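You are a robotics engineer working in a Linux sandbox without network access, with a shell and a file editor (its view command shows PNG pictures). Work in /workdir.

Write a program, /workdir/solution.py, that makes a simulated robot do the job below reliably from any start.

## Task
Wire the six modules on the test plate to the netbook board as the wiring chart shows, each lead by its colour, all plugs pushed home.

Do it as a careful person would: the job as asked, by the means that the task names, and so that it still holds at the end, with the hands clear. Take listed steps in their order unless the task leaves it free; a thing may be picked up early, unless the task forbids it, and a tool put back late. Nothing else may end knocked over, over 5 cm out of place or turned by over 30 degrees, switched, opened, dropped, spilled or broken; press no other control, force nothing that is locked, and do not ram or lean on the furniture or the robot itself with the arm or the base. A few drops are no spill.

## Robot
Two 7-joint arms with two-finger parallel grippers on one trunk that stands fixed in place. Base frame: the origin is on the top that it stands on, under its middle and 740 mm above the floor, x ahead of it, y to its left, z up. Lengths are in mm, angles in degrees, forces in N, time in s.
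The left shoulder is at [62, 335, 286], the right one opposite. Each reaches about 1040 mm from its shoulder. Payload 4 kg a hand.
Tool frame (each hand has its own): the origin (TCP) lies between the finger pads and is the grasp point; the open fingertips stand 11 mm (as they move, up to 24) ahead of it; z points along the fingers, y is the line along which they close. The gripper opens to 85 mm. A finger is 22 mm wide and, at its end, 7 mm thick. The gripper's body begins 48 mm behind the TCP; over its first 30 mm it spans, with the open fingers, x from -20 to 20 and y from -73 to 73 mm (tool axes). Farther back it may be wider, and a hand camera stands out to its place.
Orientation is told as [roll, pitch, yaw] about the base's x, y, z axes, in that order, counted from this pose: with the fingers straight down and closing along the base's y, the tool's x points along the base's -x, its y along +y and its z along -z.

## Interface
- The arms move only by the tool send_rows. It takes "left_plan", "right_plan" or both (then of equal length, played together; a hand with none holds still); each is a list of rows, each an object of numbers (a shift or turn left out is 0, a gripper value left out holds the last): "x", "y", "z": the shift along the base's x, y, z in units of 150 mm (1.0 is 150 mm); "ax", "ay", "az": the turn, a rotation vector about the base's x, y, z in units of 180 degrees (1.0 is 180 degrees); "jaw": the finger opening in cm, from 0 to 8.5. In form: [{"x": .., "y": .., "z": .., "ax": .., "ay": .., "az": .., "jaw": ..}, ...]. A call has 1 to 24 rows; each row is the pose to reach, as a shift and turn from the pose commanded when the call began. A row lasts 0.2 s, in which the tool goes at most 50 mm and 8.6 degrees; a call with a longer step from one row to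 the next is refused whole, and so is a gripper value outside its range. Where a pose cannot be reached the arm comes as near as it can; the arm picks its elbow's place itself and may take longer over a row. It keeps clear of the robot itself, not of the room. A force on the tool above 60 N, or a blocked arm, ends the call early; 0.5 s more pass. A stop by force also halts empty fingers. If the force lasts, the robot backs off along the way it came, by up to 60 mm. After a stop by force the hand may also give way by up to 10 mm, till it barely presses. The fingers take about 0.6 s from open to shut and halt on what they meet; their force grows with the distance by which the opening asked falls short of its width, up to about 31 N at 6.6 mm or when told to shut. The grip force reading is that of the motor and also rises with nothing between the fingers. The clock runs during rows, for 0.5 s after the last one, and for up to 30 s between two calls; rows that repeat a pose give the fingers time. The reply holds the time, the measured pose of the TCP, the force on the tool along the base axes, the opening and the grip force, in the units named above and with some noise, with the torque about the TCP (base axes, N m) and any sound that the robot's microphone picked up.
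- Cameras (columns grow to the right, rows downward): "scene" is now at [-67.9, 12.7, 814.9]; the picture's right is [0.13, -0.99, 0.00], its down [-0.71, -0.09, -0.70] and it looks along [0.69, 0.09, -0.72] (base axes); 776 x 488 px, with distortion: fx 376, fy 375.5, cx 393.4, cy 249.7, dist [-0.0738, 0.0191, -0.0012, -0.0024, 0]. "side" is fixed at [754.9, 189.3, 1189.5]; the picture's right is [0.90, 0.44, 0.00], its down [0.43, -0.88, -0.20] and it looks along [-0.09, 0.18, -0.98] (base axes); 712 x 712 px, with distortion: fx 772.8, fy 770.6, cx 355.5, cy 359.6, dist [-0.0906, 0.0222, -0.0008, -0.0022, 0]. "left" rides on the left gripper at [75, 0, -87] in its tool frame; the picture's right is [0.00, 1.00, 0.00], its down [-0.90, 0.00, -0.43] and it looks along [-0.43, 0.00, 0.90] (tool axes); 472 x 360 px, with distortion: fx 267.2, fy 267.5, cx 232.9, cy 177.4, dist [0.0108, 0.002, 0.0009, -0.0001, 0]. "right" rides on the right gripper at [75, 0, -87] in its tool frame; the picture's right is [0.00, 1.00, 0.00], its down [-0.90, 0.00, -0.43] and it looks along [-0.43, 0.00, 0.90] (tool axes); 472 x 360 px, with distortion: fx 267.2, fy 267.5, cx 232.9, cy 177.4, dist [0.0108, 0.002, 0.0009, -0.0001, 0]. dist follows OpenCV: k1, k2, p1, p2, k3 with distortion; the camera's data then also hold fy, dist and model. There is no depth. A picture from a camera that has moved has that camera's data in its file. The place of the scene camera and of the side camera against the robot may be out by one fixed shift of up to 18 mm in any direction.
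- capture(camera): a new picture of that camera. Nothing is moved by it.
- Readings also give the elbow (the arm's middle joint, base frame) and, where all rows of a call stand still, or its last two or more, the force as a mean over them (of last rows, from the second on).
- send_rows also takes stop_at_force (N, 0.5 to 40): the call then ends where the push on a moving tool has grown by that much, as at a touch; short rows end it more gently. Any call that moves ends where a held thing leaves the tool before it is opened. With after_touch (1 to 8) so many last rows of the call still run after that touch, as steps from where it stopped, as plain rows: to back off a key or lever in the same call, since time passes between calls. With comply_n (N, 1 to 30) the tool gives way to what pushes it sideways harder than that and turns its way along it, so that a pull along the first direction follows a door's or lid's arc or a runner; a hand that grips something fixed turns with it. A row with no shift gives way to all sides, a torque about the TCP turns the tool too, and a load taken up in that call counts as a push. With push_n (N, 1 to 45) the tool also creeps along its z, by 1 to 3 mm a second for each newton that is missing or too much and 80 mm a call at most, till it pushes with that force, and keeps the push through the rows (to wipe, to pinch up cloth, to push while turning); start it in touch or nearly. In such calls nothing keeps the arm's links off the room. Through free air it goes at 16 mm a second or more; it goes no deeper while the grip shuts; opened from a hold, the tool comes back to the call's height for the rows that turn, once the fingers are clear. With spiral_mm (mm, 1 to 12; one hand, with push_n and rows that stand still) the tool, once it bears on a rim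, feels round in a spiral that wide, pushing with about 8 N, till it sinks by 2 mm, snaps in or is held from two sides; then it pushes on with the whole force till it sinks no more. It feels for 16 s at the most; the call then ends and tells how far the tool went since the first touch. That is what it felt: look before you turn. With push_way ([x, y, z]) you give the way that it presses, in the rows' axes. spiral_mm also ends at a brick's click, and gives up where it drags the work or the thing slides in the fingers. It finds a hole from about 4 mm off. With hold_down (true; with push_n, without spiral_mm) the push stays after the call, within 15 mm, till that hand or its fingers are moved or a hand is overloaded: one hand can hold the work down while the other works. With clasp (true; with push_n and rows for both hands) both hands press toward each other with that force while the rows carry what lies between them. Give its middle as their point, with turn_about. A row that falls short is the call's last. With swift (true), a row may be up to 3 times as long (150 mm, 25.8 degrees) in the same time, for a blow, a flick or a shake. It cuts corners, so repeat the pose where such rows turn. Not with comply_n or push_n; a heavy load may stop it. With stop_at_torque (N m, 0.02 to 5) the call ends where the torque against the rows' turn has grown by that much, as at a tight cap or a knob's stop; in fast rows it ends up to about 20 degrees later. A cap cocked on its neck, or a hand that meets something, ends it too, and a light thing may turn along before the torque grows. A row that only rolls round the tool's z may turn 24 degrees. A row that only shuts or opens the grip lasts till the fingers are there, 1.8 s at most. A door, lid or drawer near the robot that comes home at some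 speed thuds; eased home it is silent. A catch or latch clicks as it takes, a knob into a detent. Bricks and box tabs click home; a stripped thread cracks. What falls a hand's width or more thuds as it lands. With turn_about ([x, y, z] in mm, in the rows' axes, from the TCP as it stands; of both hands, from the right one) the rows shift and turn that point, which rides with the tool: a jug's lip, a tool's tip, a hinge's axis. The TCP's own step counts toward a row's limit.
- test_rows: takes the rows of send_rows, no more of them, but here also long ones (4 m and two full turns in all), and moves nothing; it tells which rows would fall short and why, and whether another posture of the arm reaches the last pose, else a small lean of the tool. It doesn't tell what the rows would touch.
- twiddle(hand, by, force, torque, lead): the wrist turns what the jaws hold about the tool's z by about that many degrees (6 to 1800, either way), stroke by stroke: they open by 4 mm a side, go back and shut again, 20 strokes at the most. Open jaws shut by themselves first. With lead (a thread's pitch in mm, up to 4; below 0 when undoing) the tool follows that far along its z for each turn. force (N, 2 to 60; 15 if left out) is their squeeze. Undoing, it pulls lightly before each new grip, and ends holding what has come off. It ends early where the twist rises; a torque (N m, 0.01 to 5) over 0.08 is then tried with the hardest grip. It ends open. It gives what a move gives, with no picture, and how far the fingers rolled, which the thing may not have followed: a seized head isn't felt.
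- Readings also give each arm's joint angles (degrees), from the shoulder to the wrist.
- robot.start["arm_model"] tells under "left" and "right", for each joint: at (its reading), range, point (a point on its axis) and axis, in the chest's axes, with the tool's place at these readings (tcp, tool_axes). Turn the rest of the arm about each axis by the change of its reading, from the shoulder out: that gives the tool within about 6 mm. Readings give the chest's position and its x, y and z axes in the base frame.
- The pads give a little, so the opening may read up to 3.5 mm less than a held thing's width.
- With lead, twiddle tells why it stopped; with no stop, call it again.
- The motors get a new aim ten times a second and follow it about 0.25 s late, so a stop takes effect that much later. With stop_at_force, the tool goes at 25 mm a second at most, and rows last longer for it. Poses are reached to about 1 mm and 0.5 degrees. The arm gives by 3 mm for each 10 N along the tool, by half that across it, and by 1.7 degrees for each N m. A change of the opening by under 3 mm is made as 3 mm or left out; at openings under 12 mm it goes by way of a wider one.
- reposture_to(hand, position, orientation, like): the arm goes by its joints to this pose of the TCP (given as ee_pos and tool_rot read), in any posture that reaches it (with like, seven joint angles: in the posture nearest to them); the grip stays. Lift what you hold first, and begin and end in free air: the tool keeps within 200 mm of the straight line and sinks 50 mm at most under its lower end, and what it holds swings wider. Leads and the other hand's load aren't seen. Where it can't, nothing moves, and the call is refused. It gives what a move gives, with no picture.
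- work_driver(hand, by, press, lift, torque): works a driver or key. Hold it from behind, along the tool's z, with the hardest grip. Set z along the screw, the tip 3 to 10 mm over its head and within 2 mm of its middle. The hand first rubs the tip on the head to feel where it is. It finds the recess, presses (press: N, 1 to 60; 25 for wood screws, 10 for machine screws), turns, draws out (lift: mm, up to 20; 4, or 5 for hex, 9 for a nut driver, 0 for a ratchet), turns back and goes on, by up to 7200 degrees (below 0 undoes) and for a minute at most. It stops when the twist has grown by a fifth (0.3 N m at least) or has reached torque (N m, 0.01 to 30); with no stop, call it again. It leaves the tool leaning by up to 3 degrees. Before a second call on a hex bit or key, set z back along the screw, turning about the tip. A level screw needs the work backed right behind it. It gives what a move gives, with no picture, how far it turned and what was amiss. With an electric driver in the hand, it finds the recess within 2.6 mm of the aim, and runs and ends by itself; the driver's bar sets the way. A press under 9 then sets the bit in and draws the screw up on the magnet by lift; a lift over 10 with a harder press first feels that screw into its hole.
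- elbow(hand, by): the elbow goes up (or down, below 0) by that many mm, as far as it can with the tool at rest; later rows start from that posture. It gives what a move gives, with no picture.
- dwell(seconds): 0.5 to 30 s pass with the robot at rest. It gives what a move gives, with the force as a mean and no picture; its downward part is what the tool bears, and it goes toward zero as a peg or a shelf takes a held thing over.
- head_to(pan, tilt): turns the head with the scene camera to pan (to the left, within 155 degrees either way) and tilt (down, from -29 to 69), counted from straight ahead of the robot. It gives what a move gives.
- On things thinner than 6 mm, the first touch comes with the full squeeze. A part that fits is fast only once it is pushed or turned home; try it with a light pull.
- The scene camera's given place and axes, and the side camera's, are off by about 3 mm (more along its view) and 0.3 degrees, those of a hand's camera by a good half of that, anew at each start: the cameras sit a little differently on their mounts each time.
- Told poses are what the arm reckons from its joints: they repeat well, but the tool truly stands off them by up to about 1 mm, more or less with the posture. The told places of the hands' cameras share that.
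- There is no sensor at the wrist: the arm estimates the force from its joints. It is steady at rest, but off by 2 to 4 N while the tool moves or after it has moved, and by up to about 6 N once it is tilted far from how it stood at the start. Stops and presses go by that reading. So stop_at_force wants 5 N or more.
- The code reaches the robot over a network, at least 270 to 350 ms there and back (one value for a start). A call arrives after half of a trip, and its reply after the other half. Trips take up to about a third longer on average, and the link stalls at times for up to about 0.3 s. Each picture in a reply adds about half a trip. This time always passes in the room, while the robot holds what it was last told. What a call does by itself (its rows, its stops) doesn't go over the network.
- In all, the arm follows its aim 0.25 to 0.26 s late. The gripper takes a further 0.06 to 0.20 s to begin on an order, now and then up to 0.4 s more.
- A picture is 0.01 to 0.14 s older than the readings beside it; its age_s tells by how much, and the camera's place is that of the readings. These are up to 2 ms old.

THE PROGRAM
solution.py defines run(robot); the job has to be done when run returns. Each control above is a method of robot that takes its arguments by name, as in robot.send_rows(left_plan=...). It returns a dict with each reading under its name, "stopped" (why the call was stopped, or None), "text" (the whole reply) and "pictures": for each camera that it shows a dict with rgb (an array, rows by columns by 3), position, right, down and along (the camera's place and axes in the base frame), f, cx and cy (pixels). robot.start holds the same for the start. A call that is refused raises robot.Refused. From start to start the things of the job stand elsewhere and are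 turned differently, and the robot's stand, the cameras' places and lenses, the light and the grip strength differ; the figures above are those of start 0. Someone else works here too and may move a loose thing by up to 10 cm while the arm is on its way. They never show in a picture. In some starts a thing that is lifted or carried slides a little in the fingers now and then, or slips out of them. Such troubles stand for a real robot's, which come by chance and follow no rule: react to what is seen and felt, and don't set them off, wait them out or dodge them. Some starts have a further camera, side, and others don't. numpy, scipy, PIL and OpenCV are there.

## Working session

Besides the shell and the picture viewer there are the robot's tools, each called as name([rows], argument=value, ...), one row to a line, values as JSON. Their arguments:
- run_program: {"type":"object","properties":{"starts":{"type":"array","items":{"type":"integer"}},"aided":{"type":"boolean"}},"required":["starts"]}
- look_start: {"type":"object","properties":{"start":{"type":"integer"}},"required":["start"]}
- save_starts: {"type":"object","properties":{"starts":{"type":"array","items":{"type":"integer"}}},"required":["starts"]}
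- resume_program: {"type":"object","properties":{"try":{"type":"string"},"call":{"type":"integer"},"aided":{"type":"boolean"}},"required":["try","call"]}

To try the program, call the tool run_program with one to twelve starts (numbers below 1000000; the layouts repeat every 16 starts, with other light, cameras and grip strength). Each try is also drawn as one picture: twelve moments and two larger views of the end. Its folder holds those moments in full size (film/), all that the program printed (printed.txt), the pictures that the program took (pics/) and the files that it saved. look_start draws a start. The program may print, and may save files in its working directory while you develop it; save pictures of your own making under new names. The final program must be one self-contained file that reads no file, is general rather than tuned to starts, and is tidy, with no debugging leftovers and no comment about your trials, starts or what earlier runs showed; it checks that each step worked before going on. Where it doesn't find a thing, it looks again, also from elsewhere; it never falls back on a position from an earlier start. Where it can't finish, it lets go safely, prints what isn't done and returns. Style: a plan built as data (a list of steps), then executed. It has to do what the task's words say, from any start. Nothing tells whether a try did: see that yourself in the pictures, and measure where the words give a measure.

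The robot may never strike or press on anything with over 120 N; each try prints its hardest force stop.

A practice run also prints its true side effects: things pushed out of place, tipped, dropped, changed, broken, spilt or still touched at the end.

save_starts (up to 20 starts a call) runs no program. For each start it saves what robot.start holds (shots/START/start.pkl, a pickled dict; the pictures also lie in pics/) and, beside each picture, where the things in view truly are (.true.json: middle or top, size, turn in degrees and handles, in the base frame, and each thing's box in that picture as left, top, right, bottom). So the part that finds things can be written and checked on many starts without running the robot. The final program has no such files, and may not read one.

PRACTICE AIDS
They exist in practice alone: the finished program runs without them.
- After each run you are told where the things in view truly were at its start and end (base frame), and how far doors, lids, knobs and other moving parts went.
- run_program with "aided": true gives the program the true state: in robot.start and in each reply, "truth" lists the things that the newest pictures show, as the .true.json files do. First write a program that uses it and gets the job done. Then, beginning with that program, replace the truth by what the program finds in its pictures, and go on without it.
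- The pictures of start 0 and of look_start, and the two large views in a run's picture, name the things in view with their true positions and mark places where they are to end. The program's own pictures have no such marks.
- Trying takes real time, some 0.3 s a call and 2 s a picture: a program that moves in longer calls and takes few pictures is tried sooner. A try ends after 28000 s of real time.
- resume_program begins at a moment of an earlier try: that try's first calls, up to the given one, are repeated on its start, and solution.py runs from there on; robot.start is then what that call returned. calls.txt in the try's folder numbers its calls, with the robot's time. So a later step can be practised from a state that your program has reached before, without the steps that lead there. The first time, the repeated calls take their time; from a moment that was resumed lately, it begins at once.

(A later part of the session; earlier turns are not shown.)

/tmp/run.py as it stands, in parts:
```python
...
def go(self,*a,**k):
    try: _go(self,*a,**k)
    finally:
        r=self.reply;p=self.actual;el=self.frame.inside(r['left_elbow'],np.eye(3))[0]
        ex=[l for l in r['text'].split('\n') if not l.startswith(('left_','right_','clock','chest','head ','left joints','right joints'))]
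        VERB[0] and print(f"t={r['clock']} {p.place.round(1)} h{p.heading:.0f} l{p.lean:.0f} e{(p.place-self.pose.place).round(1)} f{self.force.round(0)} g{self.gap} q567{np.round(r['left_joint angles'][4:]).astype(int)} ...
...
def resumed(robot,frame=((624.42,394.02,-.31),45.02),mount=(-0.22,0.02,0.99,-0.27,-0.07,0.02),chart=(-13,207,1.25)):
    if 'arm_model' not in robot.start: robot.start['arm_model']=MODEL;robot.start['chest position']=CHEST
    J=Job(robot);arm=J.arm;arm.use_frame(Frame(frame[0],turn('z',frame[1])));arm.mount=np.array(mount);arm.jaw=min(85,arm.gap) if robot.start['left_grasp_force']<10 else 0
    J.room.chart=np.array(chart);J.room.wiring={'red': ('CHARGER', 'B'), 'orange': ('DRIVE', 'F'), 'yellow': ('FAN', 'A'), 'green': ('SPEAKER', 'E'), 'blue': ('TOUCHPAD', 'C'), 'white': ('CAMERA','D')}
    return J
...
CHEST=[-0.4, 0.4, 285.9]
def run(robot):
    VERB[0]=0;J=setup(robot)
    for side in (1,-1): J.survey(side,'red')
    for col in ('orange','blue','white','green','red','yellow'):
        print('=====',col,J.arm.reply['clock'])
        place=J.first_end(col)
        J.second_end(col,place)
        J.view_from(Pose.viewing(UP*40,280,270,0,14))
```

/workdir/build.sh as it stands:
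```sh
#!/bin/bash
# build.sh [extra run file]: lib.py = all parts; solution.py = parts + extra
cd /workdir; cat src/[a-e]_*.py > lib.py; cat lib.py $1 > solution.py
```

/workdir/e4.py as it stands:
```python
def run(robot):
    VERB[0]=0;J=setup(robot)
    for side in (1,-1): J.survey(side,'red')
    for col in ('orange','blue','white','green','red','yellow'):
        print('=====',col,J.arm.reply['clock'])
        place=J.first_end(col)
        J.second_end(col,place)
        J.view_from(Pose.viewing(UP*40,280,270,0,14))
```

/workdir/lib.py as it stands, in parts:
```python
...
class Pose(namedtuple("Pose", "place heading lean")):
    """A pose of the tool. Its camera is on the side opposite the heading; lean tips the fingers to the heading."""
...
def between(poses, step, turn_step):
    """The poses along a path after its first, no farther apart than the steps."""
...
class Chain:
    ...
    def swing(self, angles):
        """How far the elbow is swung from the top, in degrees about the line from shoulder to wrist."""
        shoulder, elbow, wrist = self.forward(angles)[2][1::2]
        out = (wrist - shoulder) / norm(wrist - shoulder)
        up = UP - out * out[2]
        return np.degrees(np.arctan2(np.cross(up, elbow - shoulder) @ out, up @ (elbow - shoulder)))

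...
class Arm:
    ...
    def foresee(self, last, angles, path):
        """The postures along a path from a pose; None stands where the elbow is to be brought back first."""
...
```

run_program(starts=[1,2,5,6], aided=true)

```text
start 1: the program crashed; ended at 130 s after 84 calls; force stops 0; side effects: none; picture: runs/023_start1/film.png
truly, at the start (base frame, mm): white lead middle [830.0, 602.0, 2.0]; white plug middle [899.0, 490.0, 5.0], turned 32.0 degrees; white plug middle [760.0, 714.0, 5.0], turned 32.0 degrees; green lead middle [368.0, 246.0, 2.0]; green plug middle [470.0, 159.0, 6.0], turned 50.0 degrees; green plug middle [265.0, 332.0, 6.0], turned 50.0 degrees; blue lead middle [774.0, 559.0, 2.0]; blue plug middle [868.0, 467.0, 5.0], turned 46.0 degrees; blue plug middle [680.0, 650.0, 5.0], turned 46.0 degrees; yellow lead middle [489.0, 249.0, 2.0]; yellow plug middle [578.0, 152.0, 6.0], turned 43.0 degrees; yellow plug middle [399.0, 346.0, 6.0], turned 43.0 degrees; orange lead middle [406.0, 256.0, 2.0]; orange plug middle [505.0, 169.0, 5.0], turned 49.0 degrees; orange plug middle [306.0, 342.0, 5.0], turned 49.0 degrees; red lead middle [730.0, 660.0, 2.0]
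truly, at the end (base frame, mm): white lead middle [830.0, 602.0, 2.0]; white plug middle [899.0, 490.0, 5.0], turned 32.0 degrees; white plug middle [760.0, 714.0, 5.0], turned 32.0 degrees; green lead middle [368.0, 246.0, 2.0]; green plug middle [470.0, 159.0, 6.0], turned 50.0 degrees; green plug middle [265.0, 332.0, 6.0], turned 50.0 degrees; blue lead middle [774.0, 559.0, 2.0]; blue plug middle [868.0, 467.0, 5.0], turned 46.0 degrees; blue plug middle [680.0, 650.0, 5.0], turned 46.0 degrees; yellow lead middle [489.0, 249.0, 2.0]; yellow plug middle [578.0, 152.0, 6.0], turned 43.0 degrees; yellow plug middle [399.0, 346.0, 6.0], turned 43.0 degrees; orange lead middle [737.0, 399.0, 37.0]; orange plug middle [749.0, 285.0, 5.0], turned -9.0 degrees; orange plug middle [695.0, 465.0, 38.0], turned 45.0 degrees; red lead middle [730.0, 660.0, 2.0]
, -20)] left hand would fall short: row 9, 10 (row 9: joint 7 at its end (1 is at the shoulder); short by 5.0 mm and 82.0 degrees; another posture of the arm reaches the last pose)
TEST [([101.0, 56.0, 118.0], 270, 32), ([101.0, 56.0, 190.0], 270, 32), ([-5.0, -84.0, 197.0], 82, -32), ([-7.0, -97.0, 182.0], 86, -20)] left hand would fall short: row 9, 10 (row 9: joint 7 at its end (1 is at the shoulder); short by 5.0 mm and 78.0 degrees; another posture of the arm reaches the last pose)
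TEST [([101.0, 56.0, 118.0], 270, 32), ([101.0, 56.0, 190.0], 270, 32), ([47.0, -20.0, 190.0], 178, -10), ([-7.0, -97.0, 190.0], 86, -20), ([-7.0, -97.0, 182.0], 86, -20)] left hand would fall short: row 10, 11 (row 10: joint 7 at its end (1 is at the shoulder); short by 6.0 mm and 84.0 degrees; another posture of the arm reaches the last pose)
TEST [([101.0, 56.0, 118.0], 270, 32), ([101.0, 56.0, 190.0], 270, 32), ([47.0, -20.0, 190.0], 178, -10), ([-6.0, -104.0, 191.0], 88, -18), ([-7.0, -97.0, 182.0], 86, -20)] left hand would fall short: row 10, 11 (row 10: joint 7 at its end (1 is at the shoulder); short by 6.0 mm and 87.0 degrees; another posture of the arm reaches the last pose)
TEST [([101.0, 56.0, 118.0], 270, 32), ([101.0, 56.0, 190.0], 270, 32), ([47.0, -20.0, 190.0], 178, -10), ([-37.0, -103.0, 190.0], 79, -24), ([-7.0, -97.0, 182.0], 86, -20)] left hand would fall short: row 10, 11 (row 10: joint 7 at its end (1 is at the shoulder); short by 7.0 mm and 79.0 degrees; another posture of the arm reaches the last pose)
Traceback (most recent call last):
  File "solution.py", line 1333, in run
    J.second_end(col,place)
    ~~~~~~~~~~~~^^^^^^^^^^^
  File "solution.py", line 1239, in second_end
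    plugs = self.look_near(place, colour)
  File "solution.py", line 1110, in look_near
    view = self.view_from(pose)
  File "solution.py", line 1053, in view_from
    self.travel(pose, jaw=85)
    ~~~~~~~~~~~^^^^^^^^^^^^^^
  File "solution.py", line 1038, in travel
    self.move(target, [[]] * bool(direct) + [[first, last], [first, middle, last]], jaw, speed)
    ~~~~~~~~~^^^^^^^^^^^^^^^^^^^^^^^^^^^^^^^^^^^^^^^^^^^^^^^^^^^^^^^^^^^^^^^^^^^^^^^^^^^^^^^^^^
  File "solution.py", line 1030, in move
    raise Trouble("no clear way")
<run_path>.Trouble: no clear way

start 2: the program crashed; ended at 129 s after 82 calls; force stops 0; side effects: none; picture: runs/023_start2/film.png
truly, at the start (base frame, mm): white lead middle [817.0, 571.0, 2.0]; white plug middle [917.0, 486.0, 5.0], turned 50.0 degrees; white plug middle [716.0, 656.0, 5.0], turned 50.0 degrees; green lead middle [330.0, 245.0, 2.0]; green plug middle [423.0, 148.0, 6.0], turned 44.0 degrees; green plug middle [237.0, 341.0, 6.0], turned 43.0 degrees; blue lead middle [732.0, 568.0, 2.0]; blue plug middle [843.0, 497.0, 5.0], turned 58.0 degrees; blue plug middle [621.0, 638.0, 5.0], turned 58.0 degrees; yellow lead middle [395.0, 295.0, 2.0]; yellow plug middle [505.0, 222.0, 6.0], turned 57.0 degrees; yellow plug middle [284.0, 367.0, 6.0], turned 57.0 degrees; orange lead middle [406.0, 225.0, 2.0]; orange plug middle [514.0, 151.0, 5.0], turned 57.0 degrees; orange plug middle [303.0, 307.0, 5.0], turned 48.0 degrees; red lead middle [840.0, 633.0, 2.0]
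truly, at the end (base frame, mm): white lead middle [817.0, 571.0, 2.0]; white plug middle [917.0, 486.0, 5.0], turned 50.0 degrees; white plug middle [716.0, 656.0, 5.0], turned 50.0 degrees; green lead middle [330.0, 245.0, 2.0]; green plug middle [423.0, 148.0, 6.0], turned 44.0 degrees; green plug middle [237.0, 341.0, 6.0], turned 43.0 degrees; blue lead middle [732.0, 568.0, 2.0]; blue plug middle [843.0, 497.0, 5.0], turned 58.0 degrees; blue plug middle [621.0, 638.0, 5.0], turned 58.0 degrees; yellow lead middle [395.0, 295.0, 2.0]; yellow plug middle [505.0, 222.0, 6.0], turned 57.0 degrees; yellow plug middle [284.0, 367.0, 6.0], turned 57.0 degrees; orange lead middle [740.0, 398.0, 36.0]; orange plug middle [752.0, 284.0, 5.0], turned -8.0 degrees; orange plug middle [696.0, 464.0, 38.0], turned 45.0 degrees; red lead middle [840.0, 633.0, 2.0]
, -20)] left hand would fall short: row 9, 10 (row 9: joint 7 at its end (1 is at the shoulder); short by 5.0 mm and 83.0 degrees; another posture of the arm reaches the last pose)
TEST [([101.0, 57.0, 119.0], 270, 33), ([101.0, 57.0, 190.0], 270, 33), ([-5.0, -84.0, 197.0], 82, -32), ([-7.0, -97.0, 182.0], 86, -20)] left hand would fall short: row 9, 10 (row 9: joint 7 at its end (1 is at the shoulder); short by 5.0 mm and 78.0 degrees; another posture of the arm reaches the last pose)
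TEST [([101.0, 57.0, 119.0], 270, 33), ([101.0, 57.0, 190.0], 270, 33), ([47.0, -20.0, 190.0], 178, -10), ([-7.0, -97.0, 190.0], 86, -20), ([-7.0, -97.0, 182.0], 86, -20)] left hand would fall short: row 10, 11 (row 10: joint 7 at its end (1 is at the shoulder); short by 6.0 mm and 84.0 degrees; another posture of the arm reaches the last pose)
TEST [([101.0, 57.0, 119.0], 270, 33), ([101.0, 57.0, 190.0], 270, 33), ([47.0, -20.0, 190.0], 178, -10), ([-6.0, -104.0, 191.0], 88, -18), ([-7.0, -97.0, 182.0], 86, -20)] left hand would fall short: row 10, 11 (row 10: joint 7 at its end (1 is at the shoulder); short by 6.0 mm and 88.0 degrees; another posture of the arm reaches the last pose)
TEST [([101.0, 57.0, 119.0], 270, 33), ([101.0, 57.0, 190.0], 270, 33), ([47.0, -20.0, 190.0], 178, -10), ([-37.0, -103.0, 190.0], 79, -24), ([-7.0, -97.0, 182.0], 86, -20)] left hand would fall short: row 10, 11 (row 10: joint 7 at its end (1 is at the shoulder); short by 7.0 mm and 79.0 degrees; another posture of the arm reaches the last pose)
Traceback (most recent call last):
  File "solution.py", line 1333, in run
    J.second_end(col,place)
    ~~~~~~~~~~~~^^^^^^^^^^^
  File "solution.py", line 1239, in second_end
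    plugs = self.look_near(place, colour)
  File "solution.py", line 1110, in look_near
    view = self.view_from(pose)
  File "solution.py", line 1053, in view_from
    self.travel(pose, jaw=85)
    ~~~~~~~~~~~^^^^^^^^^^^^^^
  File "solution.py", line 1038, in travel
    self.move(target, [[]] * bool(direct) + [[first, last], [first, middle, last]], jaw, speed)
    ~~~~~~~~~^^^^^^^^^^^^^^^^^^^^^^^^^^^^^^^^^^^^^^^^^^^^^^^^^^^^^^^^^^^^^^^^^^^^^^^^^^^^^^^^^^
  File "solution.py", line 1030, in move
    raise Trouble("no clear way")
<run_path>.Trouble: no clear way

start 5: the program crashed; ended at 128 s after 84 calls; force stops 0; side effects: none; picture: runs/023_start5/film.png
truly, at the start (base frame, mm): white lead middle [836.0, 573.0, 2.0]; white plug middle [929.0, 479.0, 5.0], turned 45.0 degrees; white plug middle [743.0, 666.0, 5.0], turned 45.0 degrees; green lead middle [340.0, 259.0, 2.0]; green plug middle [447.0, 178.0, 6.0], turned 53.0 degrees; green plug middle [233.0, 339.0, 6.0], turned 53.0 degrees; blue lead middle [748.0, 598.0, 2.0]; blue plug middle [826.0, 492.0, 5.0], turned 37.0 degrees; blue plug middle [669.0, 703.0, 5.0], turned 37.0 degrees; yellow lead middle [468.0, 255.0, 2.0]; yellow plug middle [562.0, 162.0, 6.0], turned 45.0 degrees; yellow plug middle [374.0, 347.0, 6.0], turned 45.0 degrees; orange lead middle [431.0, 217.0, 2.0]; orange plug middle [529.0, 129.0, 5.0], turned 48.0 degrees; orange plug middle [333.0, 305.0, 5.0], turned 48.0 degrees; red lead middle [785.0, 656.0, 2.0]
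truly, at the end (base frame, mm): white lead middle [836.0, 573.0, 2.0]; white plug middle [929.0, 479.0, 5.0], turned 45.0 degrees; white plug middle [743.0, 666.0, 5.0], turned 45.0 degrees; green lead middle [340.0, 259.0, 2.0]; green plug middle [447.0, 178.0, 6.0], turned 53.0 degrees; green plug middle [233.0, 339.0, 6.0], turned 53.0 degrees; blue lead middle [748.0, 598.0, 2.0]; blue plug middle [826.0, 492.0, 5.0], turned 37.0 degrees; blue plug middle [669.0, 703.0, 5.0], turned 37.0 degrees; yellow lead middle [468.0, 255.0, 2.0]; yellow plug middle [562.0, 162.0, 6.0], turned 45.0 degrees; yellow plug middle [374.0, 347.0, 6.0], turned 45.0 degrees; orange lead middle [738.0, 398.0, 37.0]; orange plug middle [749.0, 284.0, 5.0], turned -9.0 degrees; orange plug middle [696.0, 465.0, 38.0], turned 45.0 degrees; red lead middle [785.0, 656.0, 2.0]
], 86, -20)] left hand would fall short: row 9, 10 (row 9: joint 7 at its end (1 is at the shoulder); short by 6.0 mm and 84.0 degrees; another posture of the arm reaches the last pose)
TEST [([101.0, 57.0, 120.0], 270, 33), ([101.0, 57.0, 190.0], 270, 33), ([-11.0, -115.0, 190.0], 82, -20), ([-7.0, -97.0, 182.0], 86, -20)] left hand would fall short: row 9, 10 (row 9: joint 7 at its end (1 is at the shoulder); short by 6.0 mm and 84.0 degrees; another posture of the arm reaches the last pose)
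TEST [([101.0, 57.0, 120.0], 270, 33), ([101.0, 57.0, 190.0], 270, 33), ([47.0, -20.0, 190.0], 178, -10), ([-7.0, -97.0, 190.0], 86, -20), ([-7.0, -97.0, 182.0], 86, -20)] left hand would fall short: row 10, 11 (row 10: joint 7 at its end (1 is at the shoulder); short by 6.0 mm and 84.0 degrees; another posture of the arm reaches the last pose)
TEST [([101.0, 57.0, 120.0], 270, 33), ([101.0, 57.0, 190.0], 270, 33), ([47.0, -20.0, 190.0], 178, -10), ([-5.0, -102.0, 197.0], 87, -16), ([-7.0, -97.0, 182.0], 86, -20)] left hand would fall short: row 10, 11 (row 10: joint 7 at its end (1 is at the shoulder); short by 6.0 mm and 88.0 degrees; another posture of the arm reaches the last pose)
TEST [([101.0, 57.0, 120.0], 270, 33), ([101.0, 57.0, 190.0], 270, 33), ([47.0, -20.0, 190.0], 178, -10), ([3.0, -79.0, 191.0], 91, -15), ([-7.0, -97.0, 182.0], 86, -20)] left hand would fall short: row 11 (row 11: joint 7 at its end (1 is at the shoulder); short by 5.0 mm and 82.0 degrees; another posture of the arm reaches the last pose)
Traceback (most recent call last):
  File "solution.py", line 1333, in run
    J.second_end(col,place)
    ~~~~~~~~~~~~^^^^^^^^^^^
  File "solution.py", line 1239, in second_end
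    plugs = self.look_near(place, colour)
  File "solution.py", line 1110, in look_near
    view = self.view_from(pose)
  File "solution.py", line 1053, in view_from
    self.travel(pose, jaw=85)
    ~~~~~~~~~~~^^^^^^^^^^^^^^
  File "solution.py", line 1038, in travel
    self.move(target, [[]] * bool(direct) + [[first, last], [first, middle, last]], jaw, speed)
    ~~~~~~~~~^^^^^^^^^^^^^^^^^^^^^^^^^^^^^^^^^^^^^^^^^^^^^^^^^^^^^^^^^^^^^^^^^^^^^^^^^^^^^^^^^^
  File "solution.py", line 1030, in move
    raise Trouble("no clear way")
<run_path>.Trouble: no clear way

start 6: the program crashed; ended at 132 s after 83 calls; force stops 0; side effects: none; picture: runs/023_start6/film.png
truly, at the start (base frame, mm): white lead middle [797.0, 629.0, 2.0]; white plug middle [879.0, 526.0, 5.0], turned 39.0 degrees; white plug middle [714.0, 731.0, 5.0], turned 39.0 degrees; green lead middle [396.0, 159.0, 2.0]; green plug middle [485.0, 58.0, 6.0], turned 42.0 degrees; green plug middle [307.0, 259.0, 6.0], turned 42.0 degrees; blue lead middle [706.0, 618.0, 2.0]; blue plug middle [815.0, 544.0, 5.0], turned 56.0 degrees; blue plug middle [597.0, 691.0, 5.0], turned 56.0 degrees; yellow lead middle [495.0, 232.0, 2.0]; yellow plug middle [596.0, 148.0, 6.0], turned 50.0 degrees; yellow plug middle [394.0, 316.0, 6.0], turned 50.0 degrees; orange lead middle [458.0, 197.0, 2.0]; orange plug middle [550.0, 103.0, 5.0], turned 45.0 degrees; orange plug middle [366.0, 290.0, 5.0], turned 44.0 degrees; red lead middle [841.0, 649.0, 2.0]
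truly, at the end (base frame, mm): white lead middle [797.0, 629.0, 2.0]; white plug middle [879.0, 526.0, 5.0], turned 39.0 degrees; white plug middle [714.0, 731.0, 5.0], turned 39.0 degrees; green lead middle [396.0, 159.0, 2.0]; green plug middle [485.0, 58.0, 6.0], turned 42.0 degrees; green plug middle [307.0, 259.0, 6.0], turned 42.0 degrees; blue lead middle [706.0, 618.0, 2.0]; blue plug middle [815.0, 544.0, 5.0], turned 56.0 degrees; blue plug middle [597.0, 691.0, 5.0], turned 56.0 degrees; yellow lead middle [495.0, 232.0, 2.0]; yellow plug middle [596.0, 148.0, 6.0], turned 50.0 degrees; yellow plug middle [394.0, 316.0, 6.0], turned 50.0 degrees; orange lead middle [737.0, 399.0, 37.0]; orange plug middle [741.0, 286.0, 5.0], turned -15.0 degrees; orange plug middle [696.0, 465.0, 38.0], turned 45.0 degrees; red lead middle [841.0, 649.0, 2.0]
86, -20)] left hand would fall short: row 9, 10 (row 9: joint 7 at its end (1 is at the shoulder); short by 5.0 mm and 83.0 degrees; another posture of the arm reaches the last pose)
TEST [([101.0, 56.0, 118.0], 270, 33), ([101.0, 56.0, 190.0], 270, 33), ([1.0, -115.0, 184.0], 85, -19), ([-7.0, -97.0, 182.0], 86, -20)] left hand would fall short: row 9, 10 (row 9: joint 7 at its end (1 is at the shoulder); short by 6.0 mm and 86.0 degrees; another posture of the arm reaches the last pose)
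TEST [([101.0, 56.0, 118.0], 270, 33), ([101.0, 56.0, 190.0], 270, 33), ([47.0, -20.0, 190.0], 178, -10), ([-7.0, -97.0, 190.0], 86, -20), ([-7.0, -97.0, 182.0], 86, -20)] left hand would fall short: row 10, 11 (row 10: joint 7 at its end (1 is at the shoulder); short by 5.0 mm and 84.0 degrees; another posture of the arm reaches the last pose)
TEST [([101.0, 56.0, 118.0], 270, 33), ([101.0, 56.0, 190.0], 270, 33), ([47.0, -20.0, 190.0], 178, -10), ([-6.0, -91.0, 185.0], 82, -16), ([-7.0, -97.0, 182.0], 86, -20)] left hand would fall short: row 10, 11 (row 10: joint 7 at its end (1 is at the shoulder); short by 4.0 mm and 82.0 degrees; another posture of the arm reaches the last pose)
TEST [([101.0, 56.0, 118.0], 270, 33), ([101.0, 56.0, 190.0], 270, 33), ([47.0, -20.0, 190.0], 178, -10), ([-22.0, -88.0, 184.0], 84, -17), ([-7.0, -97.0, 182.0], 86, -20)] left hand would fall short: row 10, 11 (row 10: joint 7 at its end (1 is at the shoulder); short by 6.0 mm and 81.0 degrees; another posture of the arm reaches the last pose)
Traceback (most recent call last):
  File "solution.py", line 1333, in run
    J.second_end(col,place)
    ~~~~~~~~~~~~^^^^^^^^^^^
  File "solution.py", line 1239, in second_end
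    plugs = self.look_near(place, colour)
  File "solution.py", line 1110, in look_near
    view = self.view_from(pose)
  File "solution.py", line 1053, in view_from
    self.travel(pose, jaw=85)
    ~~~~~~~~~~~^^^^^^^^^^^^^^
  File "solution.py", line 1038, in travel
    self.move(target, [[]] * bool(direct) + [[first, last], [first, middle, last]], jaw, speed)
    ~~~~~~~~~^^^^^^^^^^^^^^^^^^^^^^^^^^^^^^^^^^^^^^^^^^^^^^^^^^^^^^^^^^^^^^^^^^^^^^^^^^^^^^^^^^
  File "solution.py", line 1030, in move
    raise Trouble("no clear way")
<run_path>.Trouble: no clear way
```

```bash
cd /workdir
cat >> dev.py <<'EOF'
import sys,traceback
def run(robot):
    out=sys.stdout;sys.stdout=open('log.txt','w',buffering=1)
    try: main(robot);res='END'
    except Exception as e:
        traceback.print_exc(file=sys.stdout);res=repr(e)+' '+' < '.join(x.name for x in traceback.extract_tb(e.__traceback__)[::-1][:5])
    sys.stdout=out;print(res[:200])
EOF
sed -i 's/^def run(robot)/def main(robot)/' e4.py; tail -9 runs/023_start1/calls.txt | tr '\n' ';'
cat > e5.py <<'EOF'
def main(robot):
    J=resumed(robot);arm=J.arm;J.room.seated={'DRIVE'};print(np.degrees(arm.angles),arm.chain.swing(arm.angles))
    P=[Pose(np.array([101,56,190.]),270,32),Pose(np.array([-7,-97,190.]),86,-20)]
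    for p,po in arm.foresee(arm.pose,arm.angles,between([arm.pose,*P],25,7)):
        print(round(p.heading),po and (np.degrees(po.angles).round(),arm.chain.swing(po.angles).round()))
    arm.go(P[0])
    for p in between(P,100,20): arm.go(p)
EOF
cat dev.py e5.py > /tmp/run.py; ./build.sh /tmp/run.py
```

```text
76 123.2 s send_rows;77 125.0 s send_rows;78 126.9 s send_rows;79 127.4 s test_rows;80 127.9 s test_rows;81 128.2 s test_rows;82 128.8 s test_rows;83 129.1 s test_rows;84 129.4 s test_rows;
```

resume_program(try="023_start1", call=78)

```text
start 1: the program ran to its end; ended at 144 s after 11 calls; force stops 0; side effects: none; picture: runs/024_start1/film.png
truly, at the start (base frame, mm): white lead middle [830.0, 602.0, 2.0]; white plug middle [899.0, 490.0, 5.0], turned 32.0 degrees; white plug middle [760.0, 714.0, 5.0], turned 32.0 degrees; green lead middle [368.0, 246.0, 2.0]; green plug middle [470.0, 159.0, 6.0], turned 50.0 degrees; green plug middle [265.0, 332.0, 6.0], turned 50.0 degrees; blue lead middle [774.0, 559.0, 2.0]; blue plug middle [868.0, 467.0, 5.0], turned 46.0 degrees; blue plug middle [680.0, 650.0, 5.0], turned 46.0 degrees; yellow lead middle [489.0, 249.0, 2.0]; yellow plug middle [578.0, 152.0, 6.0], turned 43.0 degrees; yellow plug middle [399.0, 346.0, 6.0], turned 43.0 degrees; orange lead middle [406.0, 256.0, 2.0]; orange plug middle [505.0, 169.0, 5.0], turned 49.0 degrees; orange plug middle [306.0, 342.0, 5.0], turned 49.0 degrees; red lead middle [730.0, 660.0, 2.0]
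truly, at the end (base frame, mm): white lead middle [830.0, 602.0, 2.0]; white plug middle [899.0, 490.0, 5.0], turned 32.0 degrees; white plug middle [760.0, 714.0, 5.0], turned 32.0 degrees; green lead middle [368.0, 246.0, 2.0]; green plug middle [470.0, 159.0, 6.0], turned 50.0 degrees; green plug middle [265.0, 332.0, 6.0], turned 50.0 degrees; blue lead middle [774.0, 559.0, 2.0]; blue plug middle [868.0, 467.0, 5.0], turned 46.0 degrees; blue plug middle [680.0, 650.0, 5.0], turned 46.0 degrees; yellow lead middle [489.0, 249.0, 2.0]; yellow plug middle [578.0, 152.0, 6.0], turned 43.0 degrees; yellow plug middle [399.0, 346.0, 6.0], turned 43.0 degrees; orange lead middle [737.0, 399.0, 37.0]; orange plug middle [749.0, 285.0, 5.0], turned -9.0 degrees; orange plug middle [695.0, 465.0, 38.0], turned 45.0 degrees; red lead middle [730.0, 660.0, 2.0]
END
```

```bash
cd /workdir && cat runs/024*/log.txt | cut -c1-170; grep push runs/023*/printed.txt | cut -c1-200; grep NOTE runs/023*/printed.txt
```

```text
[-21.   48.3  19.3  80.3 -55.8  60.3 -69.2] 13.631228983886082
270 (array([-20.,  46.,  20.,  79., -54.,  63., -72.]), np.float64(14.0))
270 (array([-20.,  45.,  21.,  78., -53.,  65., -74.]), np.float64(14.0))
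270 (array([-20.,  43.,  22.,  76., -51.,  67., -77.]), np.float64(15.0))
263 (array([-19.,  45.,  21.,  71., -48.,  72., -75.]), np.float64(15.0))
257 (array([-19.,  47.,  21.,  66., -45.,  76., -74.]), np.float64(15.0))
250 (array([-18.,  48.,  21.,  62., -42.,  79., -72.]), np.float64(15.0))
244 (array([-17.,  50.,  20.,  57., -40.,  83., -69.]), np.float64(15.0))
237 (array([-16.,  52.,  20.,  53., -37.,  86., -66.]), np.float64(15.0))
231 (array([-15.,  53.,  20.,  50., -35.,  89., -63.]), np.float64(15.0))
224 (array([-14.,  54.,  19.,  47., -32.,  91., -60.]), np.float64(15.0))
217 (array([-13.,  55.,  19.,  45., -30.,  92., -56.]), np.float64(15.0))
211 (array([-11.,  55.,  19.,  43., -27.,  93., -51.]), np.float64(15.0))
204 (array([-10.,  55.,  19.,  42., -25.,  93., -47.]), np.float64(14.0))
198 (array([ -8.,  55.,  18.,  42., -23.,  93., -42.]), np.float64(14.0))
191 (array([ -7.,  55.,  18.,  43., -21.,  92., -37.]), np.float64(14.0))
185 (array([ -5.,  54.,  18.,  44., -18.,  90., -32.]), np.float64(14.0))
178 (array([ -3.,  53.,  17.,  46., -16.,  88., -27.]), np.float64(13.0))
171 (array([ -2.,  51.,  17.,  49., -15.,  85., -22.]), np.float64(12.0))
165 (array([ -1.,  50.,  16.,  52., -13.,  82., -16.]), np.float64(11.0))
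158 (array([  0.,  48.,  15.,  54., -11.,  79., -11.]), np.float64(10.0))
152 (array([  1.,  47.,  14.,  57., -10.,  75.,  -6.]), np.float64(9.0))
145 (array([ 1., 45., 12., 60., -9., 72., -0.]), np.float64(8.0))
139 (array([ 1., 44., 10., 63., -8., 68.,  5.]), np.float64(7.0))
132 (array([ 0., 43.,  8., 66., -7., 65., 11.]), np.float64(5.0))
125 (array([-1., 42.,  6., 68., -7., 62., 18.]), np.float64(4.0))
119 (array([-2., 41.,  4., 70., -7., 60., 24.]), np.float64(2.0))
112 (array([-4., 40.,  1., 72., -8., 57., 31.]), np.float64(-0.0))
106 (array([-6., 40., -2., 73., -8., 56., 38.]), np.float64(-2.0))
99 (array([-9., 40., -5., 73., -9., 55., 45.]), np.float64(-4.0))
99 None
93 (array([  9.,  42.,  28.,  74., -38.,  62.,  71.]), np.float64(19.0))
86 (array([  6.,  42.,  26.,  73., -39.,  63.,  78.]), np.float64(17.0))
t=128.4 [100.3  55.7 190.2] h270 l32 e[-0.7 -0.3  0.2] f[ 1. -0. -0.] g26.7 q567[-51  67 -77] sw14 
t=130.0 [ 89.6  40.4 189.3] h252 l27 e[-0.6 -0.3 -0.7] f[ 1.  0. -0.] g26.7 q567[-43  78 -72] sw15 
t=131.6 [ 79.   24.9 189.5] h233 l22 e[-0.4 -0.5 -0.5] f[ 1.  0. -1.] g26.7 q567[-35  87 -65] sw15 
t=133.2 [ 67.8   9.1 189.4] h215 l16 e[-0.8 -1.  -0.6] f[-0. -1. -1.] g26.7 q567[-28  92 -54] sw14 
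t=134.8 [ 56.9  -6.2 190.2] h196 l11 e[-0.9 -1.   0.2] f[-0. -1. -0.] g26.7 q567[-22  93 -42] sw13 
t=136.4 [ 46.3 -21.2 189.7] h178 l6 e[-0.7 -0.7 -0.3] f[ 1.  0. -1.] g26.7 q567[-16  88 -28] sw12 
t=138.0 [ 35.5 -36.9 189.6] h160 l1 e[-0.7 -1.1 -0.4] f[0. 0. 0.] g26.7 q567[-12  79 -12] sw11 
t=139.6 [ 24.7 -52.2 190.1] h141 l-5 e[-0.7 -1.1  0.1] f[ 0.  0. -2.] g26.7 q567[-9 70  3] sw8 
t=141.2 [ 14.4 -67.1 190. ] h123 l-10 e[-0.2 -0.7  0. ] f[ 1.  1. -1.] g26.7 q567[-8 61 20] sw3 
t=142.7 [  2.8 -82.7 189.9] h105 l-15 e[-1.  -1.  -0.1] f[1. 0. 1.] g26.7 q567[-8 55 39] sw-2 
t=144.3 [ -7.3 -97.7 190. ] h86 l-20 e[-0.3 -0.7  0. ] f[ 0. -0. -1.] g26.7 q567[-10  55  59] sw-9 
runs/023_start1/printed.txt:   push [0] -6.9/0 -4.4/0 -2.0/1 0.8/1 2.2/3 3.4/5 3.8/7 5.0/9 6.1/11 6.2/14 [-1.  2. 10.] [100.4  -0.7] True
runs/023_start2/printed.txt:   push [0] -6.9/-0 -4.7/-1 -2.4/-1 0.4/1 1.6/3 3.0/5 3.8/7 4.8/9 6.9/10 [-2.  2. 12.] [100.8  -0.3] True
runs/023_start5/printed.txt:   push [0] -7.4/-0 -4.6/0 -1.8/-1 -0.0/1 0.7/3 0.9/6 1.9/9 2.0/12 4.2/14 4.2/17 [-4.  3. 17.] [100.4  -0.6] True
runs/023_start6/printed.txt:   push [0] -7.0/-0 -4.5/-0 -1.6/-0 0.8/-1 1.0/2 2.3/4 2.7/8 2.7/10 4.5/13 4.5/16 4.7/19 7.0/19 [-7.  5. 18.] [100.6  -0.8] True
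runs/023_start1/printed.txt:   NOTE picked [ 0.5 -0.2 -0.2] tilt 90 yaw 4
runs/023_start1/printed.txt:   NOTE hover [ 0.   0.6 -0.4] tilt 1 yaw 0
runs/023_start2/printed.txt:   NOTE picked [ 0.6 -0.2  0.9] tilt 90 yaw 3
runs/023_start2/printed.txt:   NOTE hover [ 1.  -0.6  1.3] tilt 7 yaw 0
runs/023_start5/printed.txt:   NOTE picked [ 0.7 -0.3  1.3] tilt 90 yaw 3
runs/023_start5/printed.txt:   NOTE hover [ 0.3 -0.5  1.9] tilt 1 yaw 0
runs/023_start6/printed.txt:   NOTE picked [ 0.5 -0.2 -0.4] tilt 90 yaw 0
runs/023_start6/printed.txt:   NOTE hover [-0.4 -0.2 -0.3] tilt 1 yaw 0
```

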